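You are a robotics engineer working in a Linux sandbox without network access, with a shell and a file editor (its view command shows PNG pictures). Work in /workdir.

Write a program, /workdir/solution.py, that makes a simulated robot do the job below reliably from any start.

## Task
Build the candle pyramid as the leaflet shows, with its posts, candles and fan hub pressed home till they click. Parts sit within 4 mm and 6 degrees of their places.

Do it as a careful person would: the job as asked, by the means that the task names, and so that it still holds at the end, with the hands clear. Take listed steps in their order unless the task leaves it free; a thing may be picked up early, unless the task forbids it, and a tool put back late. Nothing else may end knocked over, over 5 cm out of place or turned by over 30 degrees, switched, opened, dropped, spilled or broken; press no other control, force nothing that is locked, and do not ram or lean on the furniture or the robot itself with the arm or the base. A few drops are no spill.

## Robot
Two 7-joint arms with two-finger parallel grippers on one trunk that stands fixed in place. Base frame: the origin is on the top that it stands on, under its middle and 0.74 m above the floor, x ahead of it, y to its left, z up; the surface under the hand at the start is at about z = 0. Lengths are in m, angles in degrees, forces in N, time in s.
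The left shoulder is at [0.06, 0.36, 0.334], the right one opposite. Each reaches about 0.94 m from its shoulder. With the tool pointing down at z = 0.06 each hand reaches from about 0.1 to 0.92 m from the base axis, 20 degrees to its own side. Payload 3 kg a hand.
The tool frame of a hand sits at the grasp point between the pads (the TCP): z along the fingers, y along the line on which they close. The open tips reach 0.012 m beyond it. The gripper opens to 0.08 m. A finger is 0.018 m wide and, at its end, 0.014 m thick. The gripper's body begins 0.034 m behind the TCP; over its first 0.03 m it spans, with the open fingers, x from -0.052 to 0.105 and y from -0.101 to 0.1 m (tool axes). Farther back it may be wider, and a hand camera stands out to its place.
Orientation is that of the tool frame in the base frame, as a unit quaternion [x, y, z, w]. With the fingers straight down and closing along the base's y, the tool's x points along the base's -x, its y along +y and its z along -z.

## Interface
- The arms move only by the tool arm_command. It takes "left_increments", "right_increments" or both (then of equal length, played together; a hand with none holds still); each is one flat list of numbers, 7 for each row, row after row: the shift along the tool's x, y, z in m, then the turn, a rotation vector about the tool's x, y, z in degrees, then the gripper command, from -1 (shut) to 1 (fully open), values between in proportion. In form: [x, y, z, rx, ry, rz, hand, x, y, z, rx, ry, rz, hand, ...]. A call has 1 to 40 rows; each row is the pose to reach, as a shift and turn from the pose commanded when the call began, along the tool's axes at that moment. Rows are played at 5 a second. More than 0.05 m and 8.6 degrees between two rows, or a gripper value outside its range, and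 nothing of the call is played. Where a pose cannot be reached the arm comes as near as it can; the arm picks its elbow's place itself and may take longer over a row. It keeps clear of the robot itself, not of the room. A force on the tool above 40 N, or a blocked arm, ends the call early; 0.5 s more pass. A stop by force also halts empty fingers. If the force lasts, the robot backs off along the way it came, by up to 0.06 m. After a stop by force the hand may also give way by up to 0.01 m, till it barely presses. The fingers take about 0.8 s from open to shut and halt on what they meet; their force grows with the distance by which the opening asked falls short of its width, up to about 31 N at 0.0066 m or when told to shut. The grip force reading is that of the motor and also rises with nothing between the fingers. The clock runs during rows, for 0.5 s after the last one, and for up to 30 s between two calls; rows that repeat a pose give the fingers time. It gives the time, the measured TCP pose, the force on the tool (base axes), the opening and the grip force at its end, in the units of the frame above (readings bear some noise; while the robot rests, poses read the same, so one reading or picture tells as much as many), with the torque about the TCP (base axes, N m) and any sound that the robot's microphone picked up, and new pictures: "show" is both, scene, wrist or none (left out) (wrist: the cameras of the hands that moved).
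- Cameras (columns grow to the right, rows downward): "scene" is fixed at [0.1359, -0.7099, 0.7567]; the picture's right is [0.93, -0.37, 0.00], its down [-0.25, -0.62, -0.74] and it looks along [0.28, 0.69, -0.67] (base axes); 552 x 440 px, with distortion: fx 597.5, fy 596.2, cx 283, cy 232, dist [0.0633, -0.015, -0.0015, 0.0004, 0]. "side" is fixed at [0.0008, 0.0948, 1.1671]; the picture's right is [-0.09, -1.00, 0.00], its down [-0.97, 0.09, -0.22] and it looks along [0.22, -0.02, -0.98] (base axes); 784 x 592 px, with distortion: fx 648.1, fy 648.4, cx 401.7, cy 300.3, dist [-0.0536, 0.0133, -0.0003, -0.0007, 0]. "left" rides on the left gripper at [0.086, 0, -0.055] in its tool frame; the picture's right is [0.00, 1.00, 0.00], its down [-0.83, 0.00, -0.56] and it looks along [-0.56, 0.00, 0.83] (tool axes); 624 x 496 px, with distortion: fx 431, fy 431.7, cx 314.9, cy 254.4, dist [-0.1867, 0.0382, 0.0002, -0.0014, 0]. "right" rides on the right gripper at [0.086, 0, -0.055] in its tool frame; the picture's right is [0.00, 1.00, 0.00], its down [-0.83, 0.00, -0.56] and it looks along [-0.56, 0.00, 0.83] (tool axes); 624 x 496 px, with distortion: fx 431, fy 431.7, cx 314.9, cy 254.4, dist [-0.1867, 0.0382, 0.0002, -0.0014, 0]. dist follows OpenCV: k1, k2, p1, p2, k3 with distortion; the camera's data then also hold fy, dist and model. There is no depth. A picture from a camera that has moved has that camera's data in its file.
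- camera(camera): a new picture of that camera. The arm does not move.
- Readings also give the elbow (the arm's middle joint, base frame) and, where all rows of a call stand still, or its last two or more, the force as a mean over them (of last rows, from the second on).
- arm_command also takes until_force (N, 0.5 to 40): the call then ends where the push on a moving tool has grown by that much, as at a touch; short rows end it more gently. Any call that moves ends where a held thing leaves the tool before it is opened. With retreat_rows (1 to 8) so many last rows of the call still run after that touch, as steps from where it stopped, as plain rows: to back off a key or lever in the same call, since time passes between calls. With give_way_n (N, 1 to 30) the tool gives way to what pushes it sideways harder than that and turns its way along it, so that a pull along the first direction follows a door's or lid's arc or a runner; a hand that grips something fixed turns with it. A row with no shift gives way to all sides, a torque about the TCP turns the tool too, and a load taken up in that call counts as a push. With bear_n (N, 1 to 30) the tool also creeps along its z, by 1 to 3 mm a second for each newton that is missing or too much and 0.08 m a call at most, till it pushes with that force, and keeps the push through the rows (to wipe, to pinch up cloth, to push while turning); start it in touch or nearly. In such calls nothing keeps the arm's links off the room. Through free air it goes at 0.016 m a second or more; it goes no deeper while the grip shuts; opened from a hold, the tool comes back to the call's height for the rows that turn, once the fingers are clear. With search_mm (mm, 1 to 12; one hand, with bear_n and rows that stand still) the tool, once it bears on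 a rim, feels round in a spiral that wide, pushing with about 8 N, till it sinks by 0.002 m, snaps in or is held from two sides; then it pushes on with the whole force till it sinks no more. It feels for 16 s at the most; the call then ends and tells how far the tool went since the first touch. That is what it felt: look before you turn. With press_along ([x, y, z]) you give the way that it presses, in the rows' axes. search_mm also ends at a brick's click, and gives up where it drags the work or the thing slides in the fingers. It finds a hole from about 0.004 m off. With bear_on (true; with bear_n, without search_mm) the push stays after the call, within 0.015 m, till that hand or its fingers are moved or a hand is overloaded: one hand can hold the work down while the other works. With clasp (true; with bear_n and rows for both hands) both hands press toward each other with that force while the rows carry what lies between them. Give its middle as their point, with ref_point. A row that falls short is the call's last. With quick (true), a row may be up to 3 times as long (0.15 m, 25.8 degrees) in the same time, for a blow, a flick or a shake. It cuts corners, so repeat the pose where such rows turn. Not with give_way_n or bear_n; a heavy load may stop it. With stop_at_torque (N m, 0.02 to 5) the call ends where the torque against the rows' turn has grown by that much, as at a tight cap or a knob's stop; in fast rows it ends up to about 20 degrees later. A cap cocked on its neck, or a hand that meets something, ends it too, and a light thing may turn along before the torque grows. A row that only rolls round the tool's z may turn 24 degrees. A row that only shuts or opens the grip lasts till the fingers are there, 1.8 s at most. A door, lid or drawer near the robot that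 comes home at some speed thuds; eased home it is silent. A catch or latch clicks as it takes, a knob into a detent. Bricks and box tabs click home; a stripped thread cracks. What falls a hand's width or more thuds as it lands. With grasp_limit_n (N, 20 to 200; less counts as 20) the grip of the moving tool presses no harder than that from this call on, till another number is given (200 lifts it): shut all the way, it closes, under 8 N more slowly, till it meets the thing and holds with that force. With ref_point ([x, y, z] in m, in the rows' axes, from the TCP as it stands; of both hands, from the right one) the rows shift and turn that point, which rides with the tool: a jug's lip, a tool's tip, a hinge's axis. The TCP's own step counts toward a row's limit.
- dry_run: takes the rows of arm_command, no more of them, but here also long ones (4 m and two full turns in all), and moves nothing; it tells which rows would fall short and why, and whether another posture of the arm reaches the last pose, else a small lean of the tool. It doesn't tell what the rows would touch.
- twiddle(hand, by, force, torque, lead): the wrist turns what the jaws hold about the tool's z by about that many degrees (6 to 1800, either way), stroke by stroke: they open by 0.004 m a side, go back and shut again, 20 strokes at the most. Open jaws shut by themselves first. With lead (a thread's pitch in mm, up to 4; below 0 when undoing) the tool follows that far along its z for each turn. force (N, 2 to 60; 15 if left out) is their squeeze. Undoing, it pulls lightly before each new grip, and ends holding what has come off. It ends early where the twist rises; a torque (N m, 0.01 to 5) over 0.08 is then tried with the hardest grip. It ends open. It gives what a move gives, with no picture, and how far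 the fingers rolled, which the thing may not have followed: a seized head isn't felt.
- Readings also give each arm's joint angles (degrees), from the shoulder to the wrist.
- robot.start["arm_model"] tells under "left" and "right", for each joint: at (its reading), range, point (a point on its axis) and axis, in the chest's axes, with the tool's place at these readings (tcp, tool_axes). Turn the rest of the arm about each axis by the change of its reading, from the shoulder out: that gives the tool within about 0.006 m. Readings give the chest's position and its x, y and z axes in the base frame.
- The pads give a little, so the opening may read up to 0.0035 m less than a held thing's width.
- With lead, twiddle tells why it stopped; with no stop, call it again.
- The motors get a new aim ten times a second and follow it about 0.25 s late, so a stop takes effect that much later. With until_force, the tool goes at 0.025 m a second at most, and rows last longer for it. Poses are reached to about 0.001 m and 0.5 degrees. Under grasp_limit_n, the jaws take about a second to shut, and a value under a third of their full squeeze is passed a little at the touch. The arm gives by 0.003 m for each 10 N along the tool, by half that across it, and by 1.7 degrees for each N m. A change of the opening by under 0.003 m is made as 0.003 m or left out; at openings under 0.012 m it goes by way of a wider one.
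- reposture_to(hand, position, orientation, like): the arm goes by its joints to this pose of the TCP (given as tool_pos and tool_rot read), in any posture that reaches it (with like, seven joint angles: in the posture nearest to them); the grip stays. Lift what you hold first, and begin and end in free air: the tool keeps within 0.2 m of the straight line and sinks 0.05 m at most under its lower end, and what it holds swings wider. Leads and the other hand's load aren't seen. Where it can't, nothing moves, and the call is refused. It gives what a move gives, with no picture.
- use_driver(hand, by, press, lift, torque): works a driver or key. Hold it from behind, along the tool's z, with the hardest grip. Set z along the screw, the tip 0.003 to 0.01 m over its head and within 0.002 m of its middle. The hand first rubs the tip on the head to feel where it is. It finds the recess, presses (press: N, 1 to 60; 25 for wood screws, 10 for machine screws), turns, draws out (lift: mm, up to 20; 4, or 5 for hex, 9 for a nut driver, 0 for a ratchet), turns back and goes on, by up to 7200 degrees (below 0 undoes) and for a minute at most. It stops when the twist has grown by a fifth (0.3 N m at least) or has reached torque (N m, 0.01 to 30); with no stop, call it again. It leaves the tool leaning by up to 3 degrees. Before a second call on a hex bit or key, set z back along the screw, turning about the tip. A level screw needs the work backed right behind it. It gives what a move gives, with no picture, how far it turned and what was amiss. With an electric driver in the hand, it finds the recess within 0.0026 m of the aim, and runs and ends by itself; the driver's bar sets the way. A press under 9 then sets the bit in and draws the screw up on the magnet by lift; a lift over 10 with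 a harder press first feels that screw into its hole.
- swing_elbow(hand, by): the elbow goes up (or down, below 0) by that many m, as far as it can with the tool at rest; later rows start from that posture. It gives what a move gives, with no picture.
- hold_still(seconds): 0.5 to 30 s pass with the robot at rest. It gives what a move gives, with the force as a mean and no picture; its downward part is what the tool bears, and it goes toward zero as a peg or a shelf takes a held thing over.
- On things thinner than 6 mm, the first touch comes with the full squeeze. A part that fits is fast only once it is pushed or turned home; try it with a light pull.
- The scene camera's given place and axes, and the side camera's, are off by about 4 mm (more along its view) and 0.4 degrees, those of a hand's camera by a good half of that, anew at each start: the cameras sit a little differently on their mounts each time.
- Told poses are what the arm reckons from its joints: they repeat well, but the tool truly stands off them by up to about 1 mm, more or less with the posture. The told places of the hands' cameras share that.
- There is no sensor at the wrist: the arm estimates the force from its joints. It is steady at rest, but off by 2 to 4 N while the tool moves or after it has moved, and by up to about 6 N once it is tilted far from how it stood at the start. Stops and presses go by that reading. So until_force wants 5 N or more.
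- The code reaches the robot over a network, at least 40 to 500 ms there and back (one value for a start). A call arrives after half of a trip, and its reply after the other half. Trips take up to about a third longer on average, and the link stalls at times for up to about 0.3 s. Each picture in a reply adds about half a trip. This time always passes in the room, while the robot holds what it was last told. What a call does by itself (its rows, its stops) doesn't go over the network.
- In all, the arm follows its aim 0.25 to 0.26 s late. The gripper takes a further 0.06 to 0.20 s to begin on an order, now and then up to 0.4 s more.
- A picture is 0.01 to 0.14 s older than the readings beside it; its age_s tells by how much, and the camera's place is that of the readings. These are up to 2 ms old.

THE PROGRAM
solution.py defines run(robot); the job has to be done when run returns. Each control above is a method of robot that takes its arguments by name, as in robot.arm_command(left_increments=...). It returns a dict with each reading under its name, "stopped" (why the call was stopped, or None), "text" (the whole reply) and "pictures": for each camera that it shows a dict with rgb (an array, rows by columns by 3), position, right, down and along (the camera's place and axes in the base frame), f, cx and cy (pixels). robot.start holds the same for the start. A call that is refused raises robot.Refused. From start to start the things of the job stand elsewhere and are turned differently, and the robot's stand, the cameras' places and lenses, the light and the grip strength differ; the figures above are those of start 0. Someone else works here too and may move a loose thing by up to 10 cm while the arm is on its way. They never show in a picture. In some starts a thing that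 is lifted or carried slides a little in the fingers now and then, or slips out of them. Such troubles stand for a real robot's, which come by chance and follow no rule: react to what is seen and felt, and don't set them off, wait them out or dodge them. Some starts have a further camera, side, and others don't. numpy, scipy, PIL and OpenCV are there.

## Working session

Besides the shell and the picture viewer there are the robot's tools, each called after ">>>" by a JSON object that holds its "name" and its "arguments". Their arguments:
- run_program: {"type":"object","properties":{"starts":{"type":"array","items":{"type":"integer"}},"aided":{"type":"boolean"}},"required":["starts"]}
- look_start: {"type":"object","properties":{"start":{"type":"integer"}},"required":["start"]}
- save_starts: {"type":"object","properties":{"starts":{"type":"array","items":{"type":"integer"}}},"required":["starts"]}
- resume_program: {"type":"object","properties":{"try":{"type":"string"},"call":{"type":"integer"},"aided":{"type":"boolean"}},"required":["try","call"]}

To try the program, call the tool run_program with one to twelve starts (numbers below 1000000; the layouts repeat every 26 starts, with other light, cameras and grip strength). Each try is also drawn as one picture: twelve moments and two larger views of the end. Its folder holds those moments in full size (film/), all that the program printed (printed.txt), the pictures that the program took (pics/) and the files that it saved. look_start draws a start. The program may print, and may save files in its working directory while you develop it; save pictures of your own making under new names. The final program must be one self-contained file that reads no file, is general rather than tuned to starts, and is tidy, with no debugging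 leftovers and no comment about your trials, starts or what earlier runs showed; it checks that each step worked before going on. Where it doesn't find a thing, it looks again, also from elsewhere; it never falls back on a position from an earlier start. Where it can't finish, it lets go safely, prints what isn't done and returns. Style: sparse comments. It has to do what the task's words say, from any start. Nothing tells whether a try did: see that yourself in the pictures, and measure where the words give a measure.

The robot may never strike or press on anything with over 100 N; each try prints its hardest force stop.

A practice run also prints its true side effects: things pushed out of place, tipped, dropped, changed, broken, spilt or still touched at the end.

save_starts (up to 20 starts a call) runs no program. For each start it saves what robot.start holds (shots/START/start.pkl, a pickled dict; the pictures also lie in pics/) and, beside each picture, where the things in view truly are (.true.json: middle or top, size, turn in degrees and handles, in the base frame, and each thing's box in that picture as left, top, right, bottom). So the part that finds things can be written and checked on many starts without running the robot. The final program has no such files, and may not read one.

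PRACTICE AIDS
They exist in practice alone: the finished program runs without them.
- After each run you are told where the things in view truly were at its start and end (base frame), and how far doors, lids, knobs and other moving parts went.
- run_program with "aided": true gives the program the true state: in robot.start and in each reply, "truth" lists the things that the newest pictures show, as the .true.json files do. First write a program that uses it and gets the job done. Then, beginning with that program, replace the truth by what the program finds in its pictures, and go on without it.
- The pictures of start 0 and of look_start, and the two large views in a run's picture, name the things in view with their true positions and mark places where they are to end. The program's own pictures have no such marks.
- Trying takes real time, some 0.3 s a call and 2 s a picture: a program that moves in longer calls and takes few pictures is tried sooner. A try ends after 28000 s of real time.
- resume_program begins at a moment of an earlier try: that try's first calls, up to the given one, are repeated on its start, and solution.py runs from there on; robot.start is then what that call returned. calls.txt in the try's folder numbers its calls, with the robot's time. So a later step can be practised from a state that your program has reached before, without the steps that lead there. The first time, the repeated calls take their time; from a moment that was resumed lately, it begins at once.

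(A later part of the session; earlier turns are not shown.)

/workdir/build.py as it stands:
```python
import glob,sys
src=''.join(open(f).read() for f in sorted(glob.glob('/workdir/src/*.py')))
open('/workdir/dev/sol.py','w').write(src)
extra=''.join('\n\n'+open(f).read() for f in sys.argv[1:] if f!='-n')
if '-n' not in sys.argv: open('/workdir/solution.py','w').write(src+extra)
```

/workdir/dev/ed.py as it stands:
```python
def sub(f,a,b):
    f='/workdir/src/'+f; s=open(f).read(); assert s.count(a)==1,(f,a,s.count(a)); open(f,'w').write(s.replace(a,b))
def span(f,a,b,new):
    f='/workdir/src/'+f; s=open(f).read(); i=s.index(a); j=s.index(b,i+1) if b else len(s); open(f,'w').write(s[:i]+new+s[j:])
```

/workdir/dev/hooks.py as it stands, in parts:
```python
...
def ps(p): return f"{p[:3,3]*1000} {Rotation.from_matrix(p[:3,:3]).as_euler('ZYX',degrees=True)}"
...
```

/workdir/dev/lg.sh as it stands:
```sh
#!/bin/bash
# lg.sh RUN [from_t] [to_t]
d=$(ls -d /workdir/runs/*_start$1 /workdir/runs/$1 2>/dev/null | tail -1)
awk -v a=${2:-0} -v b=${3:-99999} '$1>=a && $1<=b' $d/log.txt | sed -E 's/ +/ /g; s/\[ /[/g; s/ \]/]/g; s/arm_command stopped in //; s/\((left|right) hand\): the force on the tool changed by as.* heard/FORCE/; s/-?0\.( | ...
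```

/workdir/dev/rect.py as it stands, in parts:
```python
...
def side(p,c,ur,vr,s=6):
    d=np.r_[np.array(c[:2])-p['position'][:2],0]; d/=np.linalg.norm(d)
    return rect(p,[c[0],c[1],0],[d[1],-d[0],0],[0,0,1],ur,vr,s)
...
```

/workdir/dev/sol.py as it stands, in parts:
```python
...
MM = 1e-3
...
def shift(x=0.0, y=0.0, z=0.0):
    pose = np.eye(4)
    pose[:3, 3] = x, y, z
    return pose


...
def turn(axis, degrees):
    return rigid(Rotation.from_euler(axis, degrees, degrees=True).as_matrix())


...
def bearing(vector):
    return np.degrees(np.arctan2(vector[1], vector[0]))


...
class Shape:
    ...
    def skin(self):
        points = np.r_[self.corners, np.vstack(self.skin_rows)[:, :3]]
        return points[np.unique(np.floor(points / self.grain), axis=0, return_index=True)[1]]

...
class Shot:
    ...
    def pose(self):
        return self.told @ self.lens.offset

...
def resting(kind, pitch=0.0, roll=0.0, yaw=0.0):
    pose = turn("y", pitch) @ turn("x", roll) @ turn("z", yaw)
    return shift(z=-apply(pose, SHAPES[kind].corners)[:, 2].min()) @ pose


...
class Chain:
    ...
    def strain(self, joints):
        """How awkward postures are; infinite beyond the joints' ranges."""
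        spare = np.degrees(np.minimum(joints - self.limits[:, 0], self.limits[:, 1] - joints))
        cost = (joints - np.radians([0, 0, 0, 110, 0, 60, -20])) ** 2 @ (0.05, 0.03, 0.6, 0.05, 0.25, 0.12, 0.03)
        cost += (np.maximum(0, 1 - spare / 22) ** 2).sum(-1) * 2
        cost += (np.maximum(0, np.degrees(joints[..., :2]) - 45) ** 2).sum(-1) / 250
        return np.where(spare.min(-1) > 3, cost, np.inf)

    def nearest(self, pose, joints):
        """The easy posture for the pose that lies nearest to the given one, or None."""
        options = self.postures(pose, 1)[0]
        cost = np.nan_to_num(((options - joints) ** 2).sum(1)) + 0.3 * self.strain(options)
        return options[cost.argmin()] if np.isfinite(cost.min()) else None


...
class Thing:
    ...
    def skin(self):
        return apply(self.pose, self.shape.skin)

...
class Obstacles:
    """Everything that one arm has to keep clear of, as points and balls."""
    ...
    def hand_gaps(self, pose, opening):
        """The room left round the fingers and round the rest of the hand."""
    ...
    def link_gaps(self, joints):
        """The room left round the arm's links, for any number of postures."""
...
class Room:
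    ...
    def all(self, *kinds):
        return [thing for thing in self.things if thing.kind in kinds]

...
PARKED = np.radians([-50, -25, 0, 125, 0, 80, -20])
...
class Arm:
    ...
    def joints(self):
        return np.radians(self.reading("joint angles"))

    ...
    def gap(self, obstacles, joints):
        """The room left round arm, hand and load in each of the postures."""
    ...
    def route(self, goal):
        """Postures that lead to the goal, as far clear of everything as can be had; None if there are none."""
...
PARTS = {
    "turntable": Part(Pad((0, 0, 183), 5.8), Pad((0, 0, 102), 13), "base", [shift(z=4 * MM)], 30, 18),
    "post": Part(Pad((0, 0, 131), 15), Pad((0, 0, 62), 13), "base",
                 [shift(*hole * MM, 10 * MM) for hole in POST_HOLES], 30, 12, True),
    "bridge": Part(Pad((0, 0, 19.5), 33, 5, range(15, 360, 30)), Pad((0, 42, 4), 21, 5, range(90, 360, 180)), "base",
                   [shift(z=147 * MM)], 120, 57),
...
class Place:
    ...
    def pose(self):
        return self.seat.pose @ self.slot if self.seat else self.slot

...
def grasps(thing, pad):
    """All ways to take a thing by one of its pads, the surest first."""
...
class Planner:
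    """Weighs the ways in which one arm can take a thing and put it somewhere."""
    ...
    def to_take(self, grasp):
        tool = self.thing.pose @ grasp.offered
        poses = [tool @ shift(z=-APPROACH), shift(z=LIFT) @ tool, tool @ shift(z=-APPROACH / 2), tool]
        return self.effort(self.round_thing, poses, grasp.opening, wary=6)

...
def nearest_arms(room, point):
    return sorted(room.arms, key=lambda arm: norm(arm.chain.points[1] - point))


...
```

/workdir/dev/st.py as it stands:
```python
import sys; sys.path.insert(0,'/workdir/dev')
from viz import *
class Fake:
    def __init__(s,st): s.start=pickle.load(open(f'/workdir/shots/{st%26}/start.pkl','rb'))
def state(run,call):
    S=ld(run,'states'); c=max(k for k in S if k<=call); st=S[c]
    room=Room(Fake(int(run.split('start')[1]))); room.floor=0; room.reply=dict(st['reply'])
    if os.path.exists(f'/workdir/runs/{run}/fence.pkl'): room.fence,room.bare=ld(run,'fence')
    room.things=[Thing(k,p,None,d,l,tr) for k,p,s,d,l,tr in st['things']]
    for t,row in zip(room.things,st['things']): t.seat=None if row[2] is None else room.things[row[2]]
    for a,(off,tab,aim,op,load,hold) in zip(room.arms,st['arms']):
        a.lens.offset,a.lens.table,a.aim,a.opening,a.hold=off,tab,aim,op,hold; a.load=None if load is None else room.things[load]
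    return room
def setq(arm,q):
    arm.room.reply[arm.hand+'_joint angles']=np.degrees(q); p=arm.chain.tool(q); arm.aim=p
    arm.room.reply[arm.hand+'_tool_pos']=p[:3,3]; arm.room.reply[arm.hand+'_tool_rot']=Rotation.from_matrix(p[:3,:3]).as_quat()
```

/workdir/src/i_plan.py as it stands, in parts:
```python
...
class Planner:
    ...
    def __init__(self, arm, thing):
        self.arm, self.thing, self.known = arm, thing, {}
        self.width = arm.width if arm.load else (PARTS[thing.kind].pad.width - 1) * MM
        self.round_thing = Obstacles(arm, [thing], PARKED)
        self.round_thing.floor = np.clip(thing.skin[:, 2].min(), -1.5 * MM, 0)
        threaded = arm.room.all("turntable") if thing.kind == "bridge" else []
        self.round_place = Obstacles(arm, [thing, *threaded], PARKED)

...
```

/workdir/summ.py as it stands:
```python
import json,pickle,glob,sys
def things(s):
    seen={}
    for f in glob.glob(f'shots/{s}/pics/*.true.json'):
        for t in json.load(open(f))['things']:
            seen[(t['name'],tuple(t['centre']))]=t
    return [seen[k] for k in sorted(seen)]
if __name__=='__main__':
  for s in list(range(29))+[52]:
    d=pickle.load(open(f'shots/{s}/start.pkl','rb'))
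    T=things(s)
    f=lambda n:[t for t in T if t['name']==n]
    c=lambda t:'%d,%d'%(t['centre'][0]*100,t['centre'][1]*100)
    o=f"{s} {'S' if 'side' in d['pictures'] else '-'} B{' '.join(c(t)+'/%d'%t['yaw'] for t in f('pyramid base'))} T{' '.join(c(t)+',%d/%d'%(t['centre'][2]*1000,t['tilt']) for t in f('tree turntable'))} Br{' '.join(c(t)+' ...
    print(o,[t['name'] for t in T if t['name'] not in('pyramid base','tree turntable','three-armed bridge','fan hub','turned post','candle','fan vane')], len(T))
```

```bash
cd /workdir/dev; ls rooms; nproc; python - <<'E'
from t_plan import *
room=state('027_start169',150)
th=[t for t in room.all('vane') if not t.seat][0]
print(ps(th.pose), th.skin[:,2].min())
p=turn('z',bearing(th.pose[:,0]))@resting('vane',10.8,-30); th.pose=shift(*th.pose[:2,3])@p
print(ps(th.pose), th.skin[:,2].min())
for a in room.arms: a.load=None
P=Planner(nearest_arms(room,th.middle)[0],th)
for g in grasps(th,PARTS['vane'].pad)[:24]:
    tool=th.pose@g.offered
    print('%.2f'%g.cost,ps(g.offered),'open %.1f'%(g.opening*1000),np.array(P.round_thing.hand_gaps(tool,g.opening))*1000,'%.2f'%P.to_take(g)[0])
E
```

```text
0.pkl
10.pkl
12.pkl
16.pkl
18.pkl
2.pkl
20.pkl
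23.pkl
4.pkl
9.pkl
2
[ 571.61 -229.22   11.54] ypr [-134.38   10.36  -32.03] -8.207945849064008e-05
[ 571.61 -229.22   11.75] ypr [-134.38   10.8   -30.  ] 0.0
0.00 [ 7.2  -2.16 16.66] ypr [   0.    0. -162.] open 27.6 [ 7.16 25.  ] 0.18
0.30 [ 7.2  -2.16 16.66] ypr [180.   0. 162.] open 27.6 [ 7.16 25.  ] 0.68
0.30 [ 7.2  -1.1  16.91] ypr [   0.    0. -171.] open 25.8 [ 3.49 17.02] 0.18
0.60 [ 7.2  -1.1  16.91] ypr [180.   0. 171.] open 25.8 [ 3.49 17.02] 0.56
0.60 [ 7.2 -0.  17. ] ypr [ -0.   0. 180.] open 24.0 [0.42 0.25] inf
0.60 [ 7.2  -2.85 16.39] ypr [   0.    0. -156.] open 28.8 [ 9.9 25. ] 0.18
0.80 [ 7.2  -2.58 17.93] ypr [   0.    0. -162.] open 27.6 [ 8.44 25.  ] 0.18
0.90 [ 7.2  0.  17. ] ypr [180.   0. 180.] open 24.0 [0.42 0.25] inf
0.90 [ 7.2  -2.85 16.39] ypr [180.   0. 156.] open 28.8 [ 9.9 25. ] 0.79
1.00 [ 7.2  -2.16 16.66] ypr [   0.    0. -162.] open 21.6 [ 7.77 25.  ] 0.18
1.10 [ 7.2  -2.58 17.93] ypr [180.   0. 162.] open 27.6 [ 8.44 25.  ] 0.69
1.10 [ 7.2  -1.3  18.23] ypr [   0.    0. -171.] open 25.8 [ 4.71 18.24] 0.18
1.17 [ 7.1  -1.43 16.9 ] ypr [  13.34   -4.29 -162.5 ] open 33.2 [ 7.66 25.  ] 0.19
1.17 [ 7.1  -2.9  16.42] ypr [ -13.34    4.29 -162.5 ] open 33.2 [ 6.02 25.  ] 0.17
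1.20 [ 7.2  -3.5  16.06] ypr [  -0.    0. -150.] open 30.0 [12.84 25.  ] 0.16
1.30 [ 7.2  -2.16 16.66] ypr [180.   0. 162.] open 21.6 [ 7.77 25.  ] 0.68
1.30 [ 7.98 -2.13 16.56] ypr [   4.73   14.25 -161.41] open 27.6 [ 5.71 12.8 ] 0.65
1.30 [ 7.2  -1.1  16.91] ypr [   0.    0. -171.] open 19.8 [ 4.54 17.02] 0.18
1.30 [ 6.42 -2.13 16.56] ypr [  -4.73  -14.25 -161.41] open 27.6 [ 8.08 25.  ] 0.05
1.40 [ 7.2  -0.   18.33] ypr [ -0.   0. 180.] open 24.0 [1.55 1.38] inf
1.40 [ 7.2  -1.3  18.23] ypr [180.   0. 171.] open 25.8 [ 4.71 18.24] 0.57
1.40 [ 7.2  -3.39 17.61] ypr [   0.    0. -156.] open 28.8 [11.2 25. ] 0.18
1.47 [ 7.1  -1.43 16.9 ] ypr [-166.66    4.29  162.5 ] open 33.2 [ 7.66 25.  ] 0.33
1.47 [ 7.1  -2.9  16.42] ypr [166.66  -4.29 162.5 ] open 33.2 [ 6.02 25.  ] 1.01
```

```bash
cd /workdir/dev; python - <<'E'
from ed import *
sub('i_plan.py','''        self.round_thing.floor = np.clip(thing.skin[:, 2].min(), -1.5 * MM, 0)
''','')
import glob,os,collections
d=collections.defaultdict(list)
for f in sorted(glob.glob('/workdir/runs/*/room.pkl')):
    r=f.split('/')[-2]; d[int(r.split('start')[1])%26].append(r.replace('_start','_')+('F' if os.path.exists(f.replace('room','fence')) else '')+('S' if os.path.exists(f.replace('room','states')) else ''))
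for k in range(26): print(k,d[k])
E
grep -n "def truth" -A14 *.py | head -30; cd ..; python summ.py 2>/dev/null | cut -c1-260 | head -60
```

```text
0 ['016_78F', '017_78FS', '020_78FS', '022_104FS', '024_78FS']
1 ['013_27', '015_53S']
2 ['015_54S', '016_80F', '017_80FS', '020_80FS']
3 ['025_133FS']
4 ['020_82FS', '024_30FS', '025_134FS']
5 ['015_57S', '025_135FS', '026_135F', '027_161FS']
6 []
7 ['025_137FS']
8 ['013_8', '024_8FS']
9 ['016_87F', '017_87FS', '024_87FS']
10 ['016_88F', '017_88FS', '020_88FS', '022_114FS', '025_140FS', '027_166FS']
11 ['015_63S']
12 ['025_142FS', '027_168FS']
13 ['027_169FS']
14 []
15 ['025_145FS', '027_171FS']
16 ['015_68S', '020_94FS', '022_120FS']
17 []
18 ['025_148FS']
19 []
20 ['015_72S']
21 ['025_151FS', '027_177FS']
22 []
23 ['020_101FS', '022_127FS']
24 []
25 ['025_155FS', '026_155F', '027_181FS']
e3.py:11:def truth(x,names):
e3.py-12-    r=x.r.camera(camera='side')
e3.py-13-    for t in r['truth'] if isinstance(r['truth'],list) else r['truth']['things']:
e3.py-14-        if t['name'] in names: print('   TRUE',t['name'],t['centre'],t['yaw'],t['tilt'])
e3.py-15-def run(robot):
e3.py-16-    x=X(robot); L='left'; Rr='right'
e3.py-17-    B=np.array([0.364,0.036,0.022]); yb=-6
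e3.py-18-    x.move(L,(0.4,0.45,0.35))
e3.py-19-    for h in (Rr,L):
e3.py-20-        for k,(az,el) in enumerate([(0,89),(70,80),(-70,80),(0,56),(40,65),(-40,65)]):
e3.py-21-            az+= 30 if h==Rr else -30
e3.py-22-            rep(x,h,*look(x,h,B,az,el,0.3 if el>60 else 0.33),like=robot.start[h+'_joint angles']); x.shot(h,f'cal{h}{k}')
e3.py-23-        if h==Rr: rep(x,h,(0.35,-0.35,0.35),down(30))
e3.py-24-    # turntable
e3.py-25-    x.move(L,np.r_[x.pose(L)[0][:2],0.3])
--
viz.py:32:def truth(start): return [(NAMES[t['name']],np.array(t['centre']),t['yaw'],t['tilt']) for t in _things(start%26)]
viz.py-33-def surveys(): return [(f.split('/')[-2],int(f.split('start')[1].split('/')[0])) for f in sorted(glob.glob('/workdir/runs/*/survey.pkl'))]
viz.py-34-def rundir(run): return sorted(glob.glob(f'/workdir/runs/{run}' if '_' in run else f'/workdir/runs/*_start{run}'))[-1].split('/')[-1]
viz.py-35-def shot_of(run,n):
viz.py-36-    d=ld(run,'s%03d'%n); d['rgb']=cv2.imdecode(d['rgb'],1)
viz.py-37-    s=Shot(d,Lens(d['offset'],d['table'])); s.balls=d['balls']; s.blockers=[(fingers_shape(round(d['width']*1000)),s.tool)]; s.hand=d['hand']; s.n=n; s.truth=d['truth']; s.width=d['width']; s.joints=d.get('joints')
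viz.py-38-    return s
viz.py-39-def shape_of(name):
viz.py-40-    if isinstance(name,str): return SHAPES[name]
viz.py-41-    sh=Shape()
viz.py-42-    for k,p in name: sh.join(SHAPES[k],p)
viz.py-43-    return sh
viz.py-44-def fit_of(run,k):
viz.py-45-    f=dict(ld(run,'fits')[k]); f['name']=f['shape']; f['shape']=shape_of(f['shape']); f['shots']=[shot_of(run,n) for n in f['shots']]; f['blockers']=[(shape_of(a),b) for a,b in f['blockers']]
0 S B37,10/-88 T13,9,100/0 Br41,52/0 H25,-8/0 P34,32/[] V16,-5 22,-26 35,-7 47,-31 47,-22 54,-7 [] 16
1 S B39,5/-91 T21,18,100/0 Br44,53/0 H16,2/0 P37,30/[] V20,-28 29,-20 35,-13 43,-33 46,-13 54,-30 [] 16
2 S B38,0/-90 T46,25,90/27 Br35,37/0 H22,-18/0 P28,19/[] V16,-6 34,-36 38,-21(30/2) 45,-21(30/2) 46,-34(20/29) 54,-24 [] 16
3 S B40,1/-97 T21,26,100/0 Br42,48/0 H15,3/0 P38,25/[] V18,-18 23,-33 30,-20 33,-36 48,-33 54,-19 [] 16
4 S B44,7/90 T75,-9,100/0 Br53,-40/0 H71,5/0 P48,-20/[] V29,29 34,40 41,47 45,26 62,40 66,26 [] 16
5 S B48,5/114 T40,-23,104/0 Br31,-41/0 H68,0/0 P47,-21/[] V31,29 37,45 47,35(30/2) 63,37 66,25 69,14 [] 16
6 S B44,5/86 T73,-5,100/0 Br38,-42/0 H63,8/0 P47,-20/[] V25,38 32,26(30/2) 46,28(30/2) 47,45 63,18 64,39 [] 16
7 S B34,0/-86 T33,20,104/0 Br34,42/0 H20,-21/0 P25,20/[] V17,-5 30,-36 38,-33(30/2) 39,-19 52,-37 52,-17 [] 16
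8 S B36,3/-6 T45,25,104/0 Br35,46/0 H23,-16/0 P37,24/[] V15,-12 31,-36 31,-21(30/2) 38,-21(30/2) 41,-40 47,-19 [] 16
9 S B59,-7/-170 T46,-28,104/0 Br58,-47/0 H62,14/0 P54,-28/[] V29,19 36,32 45,11 46,28(30/2) 53,28(30/2) 59,29 [] 16
10 S B34,0/-89 T47,24,90/27 Br30,48/0 H15,-22/0 P26,25/[] V14,2 26,-39 27,-26(21/20) 38,-17 51,-42 54,-22 [] 16
11 S B39,1/-2 T43,22,104/0 Br25,41/0 H17,-25/0 P35,23/[] V16,-4 27,-41 38,-17 43,-37(30/2) 50,-17 55,-35 [] 16
12 S B28,48/92 T33,68,104/0 Br58,92/0 H28,32/0 P25,69/[] V21,19 28,12 36,17(30/2) 49,25(9/150) 52,11 55,23 [] 16
13 S B36,11/-173 T37,36,104/0 Br50,54/0 H18,-24/0 P29,34/[] V19,-7 30,-32 42,-18 46,-6(30/2) 54,-26 60,-10 [] 16
14 S B34,1/-90 T15,19,100/0 Br35,46/0 H17,-15/0 P36,21/[] V24,-32 37,-34(30/2) 40,-16 44,-34(30/2) 52,-40 54,-21 [] 16
15 S B52,2/-13 T48,-21,104/0 Br55,-40/0 H45,41/0 P56,-21/[] V31,31 31,44 39,26(30/2) 49,21 56,46 64,34 [] 16
16 S B36,0/-94 T37,38,90/27 Br30,47/0 H10,-8/0 P24,24/[] V22,-32 24,-18 33,-33 45,-19 48,-42 54,-25 [] 16
17 S B35,0/-89 T34,21,104/0 Br55,39/0 H12,0/0 P27,24/[] V20,-24 29,-34 30,-21 39,-16 51,-39 54,-24 [] 16
18 S B49,-5/90 T51,-38,90/27 Br40,-47/0 H69,-8/0 P63,-26/[] V32,28 34,11 43,32 50,11 62,27 64,11 [] 16
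19 S B31,0/4 T28,20,104/0 Br25,39/0 H14,-18/0 P20,20/[] V11,0 19,-42 30,-44 43,-19 48,-41 50,-26 [] 16
20 S B38,-8/82 T48,26,100/0 Br33,29/0 H45,-25/0 P35,12/[] V15,-17 20,-42 28,-30(30/2) 30,-42(30/2) 45,-52 54,-37 [] 16
21 S B38,2/-85 T18,22,100/0 Br36,44/0 H11,-12/0 P34,22/[] V20,-31 28,-35 31,-21(30/2) 38,-21(30/2) 51,-36 52,-17 [] 16
22 S B48,5/85 T61,-12,100/0 Br68,-28/0 H31,26/0 P46,-16/[] V33,37 42,25 45,44 53,40(30/2) 63,3 64,36 [] 16
23 S B38,0/-92 T39,25,104/0 Br45,44/0 H15,10/0 P31,30/[] V14,-16 17,-25 26,-37(20/24) 37,-16 45,-41 52,-17 [] 16
24 S B36,10/-90 T18,24,100/0 Br46,60/0 H18,6/0 P37,30/[] V18,-12 22,-27 31,-22(30/2) 46,-31 48,-7 54,-19 [] 16
25 S B51,6/87 T47,-15,104/0 Br41,-37/0 H79,12/0 P55,-16/[] V31,34 36,46 41,28(30/2) 54,48 66,31 69,5 [] 16
26 S B37,10/-88 T13,9,100/0 Br41,52/0 H25,-8/0 P34,32/[] V16,-5 22,-26 35,-7 47,-31 47,-22 54,-7 [] 16
27 S B39,5/-91 T21,18,100/0 Br44,53/0 H16,2/0 P37,30/[] V20,-28 29,-20 35,-13 43,-33 46,-13 54,-30 [] 16
28 S B38,0/-90 T46,25,90/27 Br35,37/0 H22,-18/0 P28,19/[] V16,-6 34,-36 38,-21(30/2) 45,-21(30/2) 46,-34(20/29) 54,-24 [] 16
52 S B37,10/-88 T13,9,100/0 Br41,52/0 H25,-8/0 P34,32/[] V16,-5 22,-26 35,-7 47,-31 47,-22 54,-7 [] 16
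```

```bash
cd /workdir; python build.py -n dev/hooks.py; dev/lg.sh 027_start177 1250 2200 | grep -v " off \|snap" | cut -c1-160 | head -75
```

```text
1266.1 c514 f165 inspect vane [142, 143] q0.62 d [0.6 0.1 -1.3 -1. 0.1 0.3] -> [188.8 -270.7 10.8] [-70.1 10.6 -28.9]
1266.1 c514 take TAKE vane left cost 10.4 grasp [4.9 -3.3 17.] [143.7 18.3 159.9] open 40 to hub
1266.1 c514 SETBACK the right arm found no way to [0.3 -0.7 0.5]
1266.1 c514 SETBACK the right arm found no way to [0.3 -0.3 0.1]
1266.1 c514 SETBACK the right arm found no way to [0.3 -0.3 0.1]
1299.4 c522 f166 inspect vane [144, 145] q0.60 d [-0.1 0 0.5 1.1 0.2 -0.3] -> [189. -270.6 11.3] [-70.5 10.7 -27.8]
1299.4 c522 take TAKE vane left cost 10.7 grasp [4.9 -3.2 17.1] [-36.1 -18.8 -160.6] open 39 to hub
1299.4 c522 SETBACK the right arm found no way to [0.3 -0.7 0.5]
1299.4 c522 SETBACK the right arm found no way to [0.3 -0.3 0.1]
1336.6 c527 f167 inspect vane [146, 147] q0.69 d [-0.4 0.3 -0.5 0.1 -0.7 0] -> [188.9 -270.1 10.7] [-70.1 10.1 -27.7]
1336.6 c527 take TAKE vane left cost 11.0 grasp [6.8 1.5 19.7] [-152. 0 -180] open 35 to hub
1374.6 c534 f168 check_there vane [148] q0.59 d [-0.1 -0.5 -0.9 -0.2 0 0.1] -> [188. -270.2 10.3] [-70.1 10.1 -27.9]
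1380.1 c536 SETBACK the vane was not reached, as the hand met something
1380.1 c536 find_again FIND vane [188. -270.2 10.3] [-70.1 10.1 -27.9]
1402.3 c546 f169 inspect vane [149, 150] q0.64 d [0.7 0.2 0.8 -1.1 0.5 0.1] -> [188.8 -270.7 10.8] [-70.2 10.6 -29.]
1402.3 c547 REFUSED reposture_to it found no way there; nothing moved [17.3 21.1 43. 156. -19. 93.8 32.3]
1412.2 c549 REFUSED reposture_to it found no way there; nothing moved [17.3 21.1 43. 156. -19. 93.8 32.3]
1413.6 c551 REFUSED reposture_to it found no way there; nothing moved [17.3 21.1 43. 156. -19. 93.8 32.3]
1415.2 c553 REFUSED reposture_to it found no way there; nothing moved [17.3 21.1 43. 156. -19. 93.8 32.3]
1418.0 c555 SETBACK the right arm was held up on its way to [0.3 -0.3 0.1]
1427.4 c561 f170 inspect vane [151, 152] q0.69 d [-0.5 0.3 -0.1 1.5 -0.6 -0.3] -> [188.8 -270.1 10.6] [-70.1 9.9 -27.5]
1427.4 c561 take TAKE vane left cost 11.0 grasp [4.9 -3.2 17.1] [143.9 18.9 160.8] open 39 to hub
1465.3 c568 f171 check_there vane [153] q0.47 d [0.2 -1. -0.8 -1.5 0.2 0.6] -> [187.7 -270.7 10.3] [-69.7 10.3 -29.]
1477.4 c576 f172 hold vane [154] q0.50 d [-0.2 -1.1 -7.7 -2.5 6. 0.1] -> pad [3.2 -0.1 12.5] pitch 36.1 roll -2.5 w 10.6
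1477.4 c576 put PUT vane cost 0.4 [89. -143. 15.4] [-150 10.8 -18.]
1477.4 c577 ! reposture_to stopped (left hand): the held thing left the tool; the commanded pose heard thud F [0.6, -1.1, 1.6] z 0.0798
1482.8 c578 SETBACK the vane slipped out of the fingers
1482.8 c578 find_again FIND vane [166.5 -240.7 55.6] [-111.2 10.9 -15.3]
1499.7 c587 f173 inspect vane [155, 156] q0.03 REJECTED d [-3. -10.1 -1.6 -2.4 -1.1 0.8] -> [158. -234.5 57.3] [-110 10.1 -17.5]
1525.0 c600 f174 inspect vane [161, 162] q0.64 d [0.3 0.2 15. -177.2 0.1 -0.4] -> [109.9 -276.7 16.6] [16.2 5.2 150]
1543.4 c609 f175 inspect vane [163, 164] q0.61 d [0.1 0 -0.1 0 0 0] -> [557.7 398.3 11.5] [152.9 10.9 -29.3]
1543.4 c609 take TAKE vane left cost 5.8 grasp [8.3 -4. 17.1] [7.5 13. -149.8] open 30 to hub
1555.4 c614 f176 check_there vane [165] q0.58 d [-0.6 0.5 -0.7 -0.1 -0.2 -0.2] -> [558.3 397.8 10.7] [152.8 10.6 -29.4]
1568.5 c622 SETBACK the vane was missed by the fingers
1568.5 c622 find_again FIND vane [558.3 397.8 10.7] [152.8 10.6 -29.4]
1577.8 c628 f177 inspect vane [166, 167] q0.61 d [-3.5 -10.7 -5.4 0.1 0 1.5] -> [566.8 406.9 11.9] [154.1 11.3 -29.1]
1589.2 c633 f178 inspect vane [168, 169] q0.59 d [0.1 0.2 -0.4 -0.4 -0.5 -0.5] -> [566.8 407. 11.4] [153.9 10.6 -29.5]
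1589.2 c633 take TAKE vane left cost 4.9 grasp [8. -3.4 16.] [7.5 13. -149.7] open 30 to hub
1596.8 c637 f179 check_there vane [170] q0.65 d [-0.5 0.6 -0.7 0 -0.1 0] -> [567.4 406.5 10.7] [153.9 10.6 -29.5]
1605.5 c642 f180 hold vane [171] q0.62 d [0.6 -0.6 0.6 -2.7 -4.4 -0.6] -> pad [-1.5 -0.2 2.3] pitch 19.3 roll 2.7 w 11.9
1605.5 c642 put PUT vane cost 0.9 [363.8 30.4 207.5] [154.8 -0.2 0]
1605.5 c643 ! reposture_to stopped (left hand): the held thing left the tool; the commanded pose heard thud F [2.1, -0.3, -0.6] z 0.2411
1613.0 c644 SETBACK the vane slipped out of the fingers
1613.0 c644 find_again FIND vane [569.7 422.3 226.6] [155. 6.5 -3.2]
1618.8 c649 f181 inspect vane [172, 173] q0.04 REJECTED d [-5.1 12.7 4. -2.2 4.2 -8.4] -> [568.5 408.6 230.4] [146.2 9.9 -6.6]
1648.6 c663 f182 inspect vane [178, 179] q0.65 d [0 0.6 -0.7 0.3 0.3 0.1] -> [483.3 254.1 10.9] [82.9 10.6 -29.6]
1660.9 c669 f183 inspect vane [180, 181] q0.70 d [-0.2 -0.1 0.1 0.5 -0.3 -0.1] -> [109.7 -276.7 16.4] [16.2 5.5 150.5]
1660.9 c669 SETBACK no grasp takes the vane to its place
1674.2 c673 f184 inspect vane [182, 183] q0.61 d [0.3 -0.1 -0.3 -0.6 -0.1 -0.1] -> [109.9 -276.5 16.6] [16.2 5.6 149.8]
1674.2 c673 SETBACK no grasp takes the vane to its place
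1686.1 c675 SETBACK the right arm found no way to [0.2 -0.2 0.1]
1703.9 c677 f185 inspect vane [184, 185] q0.68 d [-0.4 -0.1 0.4 0.5 0.3 0.1] -> [109.5 -276.7 16.2] [16.2 5.3 150.3]
1703.9 c677 SETBACK no grasp takes the vane to its place
1725.9 c685 f186 inspect vane [186, 187] q0.61 d [-0.1 -0.3 0.5 0.3 0.3 0.1] -> [483.4 254.1 11.5] [82.8 10.9 -29.3]
1725.9 c685 take TAKE vane left cost 4.1 grasp [0.3 -6.2 19.1] [79.5 -33.7 173.1] open 26 to None
1744.1 c689 f187 check_there vane [188] q0.63 d [0.1 0.2 -0.9 -0.1 -0.3 -0.2] -> [483.6 254. 10.7] [82.8 10.6 -29.4]
1744.1 c690 ! row 14 FORCE None F [0.1, -1.0, 0.6] z 0.0347
1749.5 c691 SETBACK the vane was not reached, as the hand met something
1749.5 c691 find_again FIND vane [483.6 254. 10.7] [82.8 10.6 -29.4]
1756.5 c696 f188 inspect vane [189, 190] q0.60 d [-0.1 -0.5 0.9 0.2 0.5 0.2] -> [483.6 254.1 11.7] [82.8 11.1 -29.3]
1765.8 c700 SETBACK the right arm found no way to [0.2 -0.2 0.1]
1784.6 c702 f189 inspect vane [191, 192] q0.70 d [0.2 0.4 0.2 0.2 -0.2 0] -> [109.8 -277. 16.3] [16.1 5.4 150.4]
1784.6 c702 SETBACK no grasp takes the vane to its place
1806.0 c710 f190 inspect vane [193, 194] q0.62 d [0.1 0.6 0 0.1 -0.1 -0.1] -> [483.2 254.2 11.5] [82.8 10.9 -29.2]
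1806.0 c710 take TAKE vane left cost 11.3 grasp [-4.1 -3. 16.8] [122.9 -35. 132.1] open 28 to None
1821.3 c714 f191 check_there vane [195] q0.53 d [0.3 -0.2 -0.7 -0.3 -0.3 0] -> [483.7 254.3 10.9] [83. 10.7 -29.5]
1829.3 c719 f192 hold vane [196] q0.61 d [0.4 0.2 -0.9 -1.3 0.1 -0.5] -> pad [-5.2 7.5 9.2] pitch -47.8 roll -37.4 w 19.7
1829.3 c719 put PUT vane cost 0.2 [426.7 420.6 12.7] [82.5 10.5 -30.8]
1833.8 c721 f193 hold vane [197] q0.70 d [-0.1 0 -0.1 -0.2 -0.1 0.1] -> pad [-5.3 7.5 9.3] pitch -48.1 roll -37.3 w 19.7
1843.5 c725 SETBACK the vane was laid down, since it could not be fitted as it was held
1843.5 c725 find_again FIND vane [426.4 421.1 11.1] [82.4 10.2 -31.2]
1848.9 c729 f194 inspect vane [198, 199] q0.62 d [-0.1 -0.9 -0.6 0.4 -0.7 2.4] -> [427.4 420.8 11.1] [84.9 10.7 -30.3]
1858.0 c733 f195 inspect vane [200, 201] q0.61 d [0 -0.2 0 0.3 0.1 0.1] -> [427.6 420.9 11.2] [84.9 10.8 -30]
1858.0 c733 take TAKE vane left cost 1.8 grasp [7.2 -2.7 16.5] [0 0 -157.5] open 29 to hub
1868.3 c737 f196 check_there vane [202] q0.66 d [-0.5 0.4 -0.9 0.2 -0.1 -0.3] -> [427.6 420.2 10.3] [84.7 10.6 -29.9]
```

```bash
cd /workdir; ls shots/21/pics shots/19/pics; python - <<'E'
import cv2,numpy as np,glob
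ims=[cv2.imread(sorted(glob.glob(f'/workdir/shots/{k}/pics/*side.png')+glob.glob(f'/workdir/shots/{k}/pics/*scene.png'))[-1]) for k in (21,19,20,12)]
ims=[cv2.resize(i,(784,592)) for i in ims]
cv2.imwrite('/workdir/v/m.png',np.vstack([np.hstack(ims[:2]),np.hstack(ims[2:])]))
E
```

```text
shots/19/pics:
000_left.json
000_left.png
000_left.true.json
000_right.json
000_right.png
000_right.true.json
000_scene.json
000_scene.png
000_scene.true.json
000_side.json
000_side.png
000_side.true.json

shots/21/pics:
000_left.json
000_left.png
000_left.true.json
000_right.json
000_right.png
000_right.true.json
000_scene.json
000_scene.png
000_scene.true.json
000_side.json
000_side.png
000_side.true.json
```

View /workdir/v/m.png

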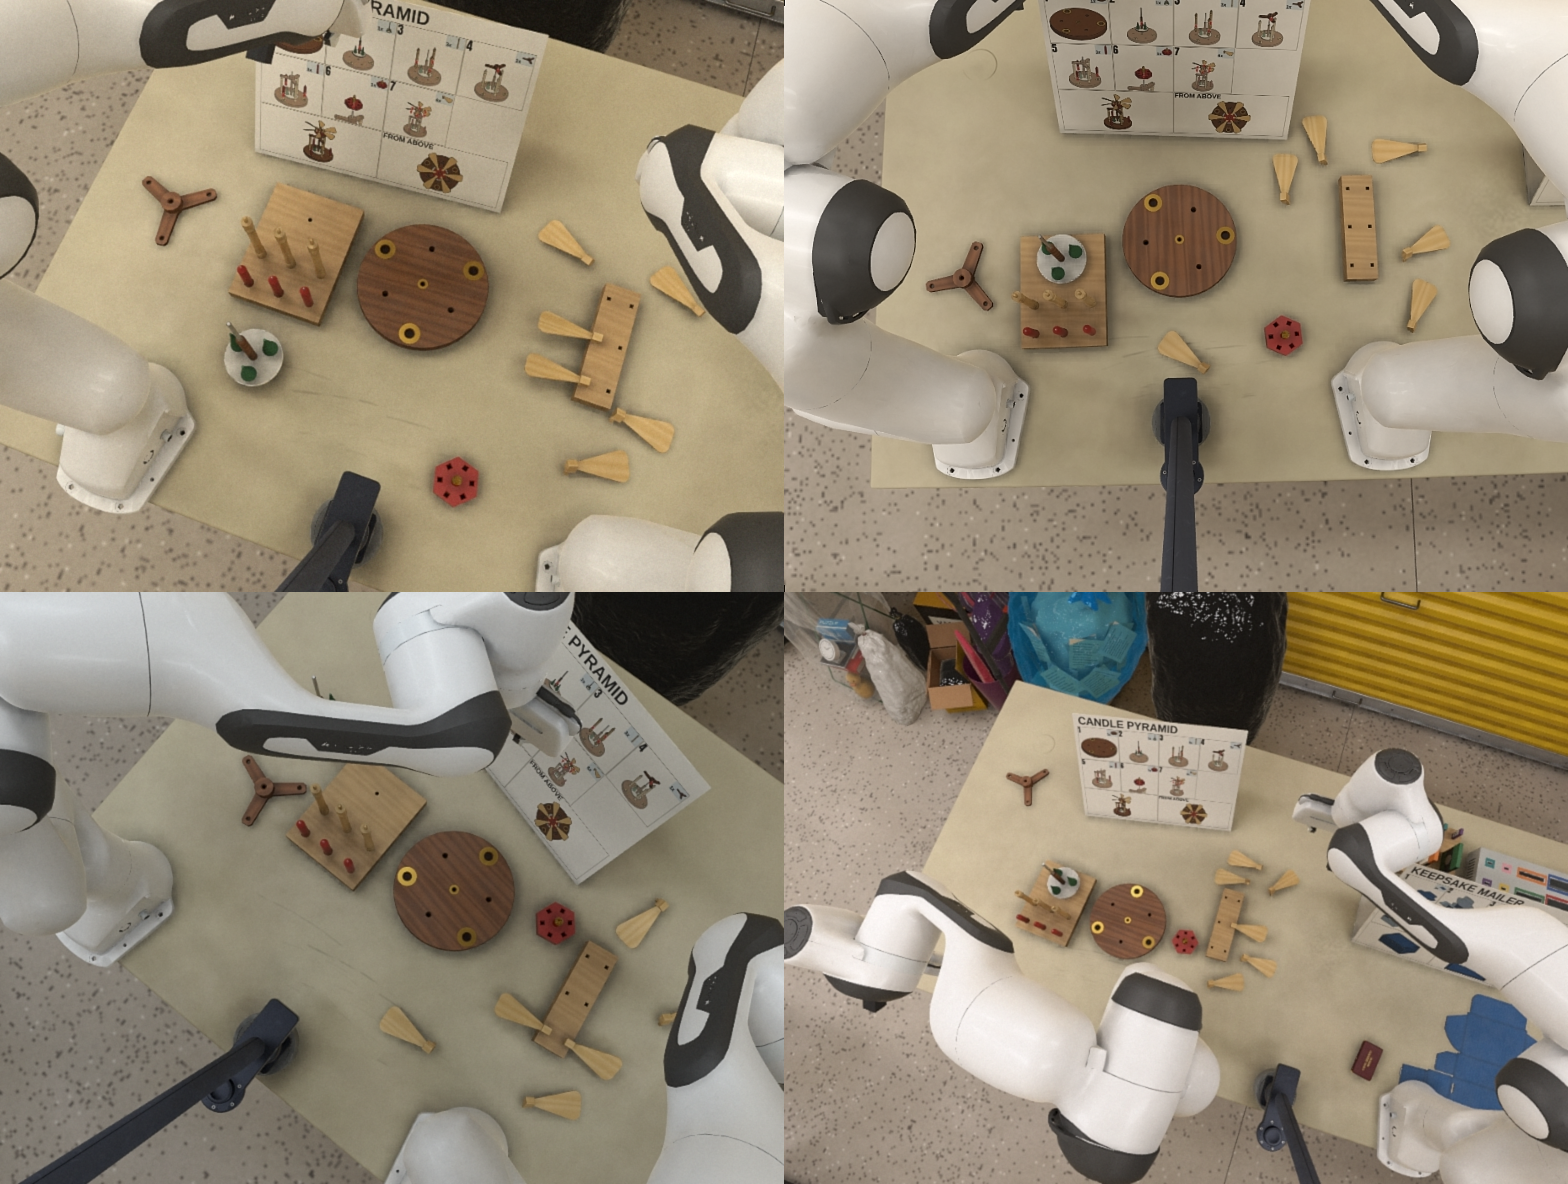

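```bash
cd /workdir; dev/lg.sh 027_start177 1230 1340 | grep "snap\|REF" | cut -c1-160; cd dev; python - <<'E'
from t_plan import *
room=state('027_start177',514)
a=room.arms[1]; print(np.degrees(a.joints), ps(a.measured), a.width, np.degrees(a.chain.limits).T)
ob=Obstacles(a); print('links',ob.link_gaps(a.joints[None]),'hand',ob.hand_gaps(a.measured,a.width), a.chain.strain(a.joints))
b=room.arms[0]; print(np.degrees(b.joints), ps(b.measured))
t=time.time(); print(a.route(PARKED), time.time()-t)
for lift in (.04,.1,.2,.3):
    n=a.chain.nearest(shift(z=lift)@a.measured,a.joints); print(lift, None if n is None else (np.degrees(n).round(), (a.gap(ob,np.linspace(a.joints,n,8))*1000).round()))
E
```

```text
1233.6 c501 snap 139 r res [0.2 -0.7 -0.1 0 -0.1 0.1] q [44 -11 3 136 2 52 -50]
1239.0 c504 snap 140 r res [0.3 -0.7 0.3 0.1 0 -0.2] q [44 -6 3 140 1 43 -49]
1247.6 c508 snap 141 r res [0.6 0.7 -0.1 0 0 0] q [43 -11 4 137 1 52 -49]
1256.2 c511 snap 142 r res [-1.1 -1. -0.4 0.1 0 0.1] q [21 8 -13 152 8 69 2]
1266.1 c514 snap 143 r res [-0.4 -0.7 0.2 0 -0.2 0] q [42 20 22 150 -29 78 1]
1292.1 c518 snap 144 r res [-0.3 -1. -1.2 0 0 0.1] q [16 23 0 139 0 80 -19]
1299.4 c522 snap 145 r res [-0.1 -0.7 -0.6 0.1 0.1 -0.3] q [42 21 22 149 -29 78 1]
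1333.7 c525 snap 146 r res [-0.5 -0.1 -0.8 0.1 -0.2 -0.1] q [38 7 -15 153 0 68 11]
1336.6 c527 snap 147 r res [-0.9 0 -0.7 0 0 0] q [4 20 -15 145 19 78 -19]
[ 41.8  20.4  21.7 149.5 -28.9  77.6   1.2] [ 206.1 -202.9   76.9] ypr [ -90.26  -64.12 -179.74] 0.0151 [[-164.  -99. -164.   14. -164.  -33. -209.]
 [ 164.   99.  164.  174.  164.  138.  119.]]
links [0.03] hand (np.float64(0.025), np.float64(0.025)) 0.21927891055694607
[-47.8 -25.2  -1.8 125.2  -0.6  79.8 -19.2] [331.1 682.5 462.8] ypr [-149.87    0.22 -179.94]
None 1.8005142211914062
0.04 (array([ 41.,  12.,  24., 151., -25.,  82.,  -3.]), array([25., 25., 25., 25., 24., 21., 19., 17.]))
0.1 (array([ 27.,   0.,  40., 153., -21.,  89., -10.]), array([25., 25., 17., 10.,  4., -0., -2., -4.]))
0.2 (array([ 46., -15.,  22., 150., -18., 104., -20.]), array([ 25.,  16.,  -0., -12., -11.,  11.,  25.,  25.]))
0.3 (array([ 48., -25.,  20., 143., -20., 119., -28.]), array([ 25.,   5., -19., -11.,  25.,  25.,  25.,  25.]))
```

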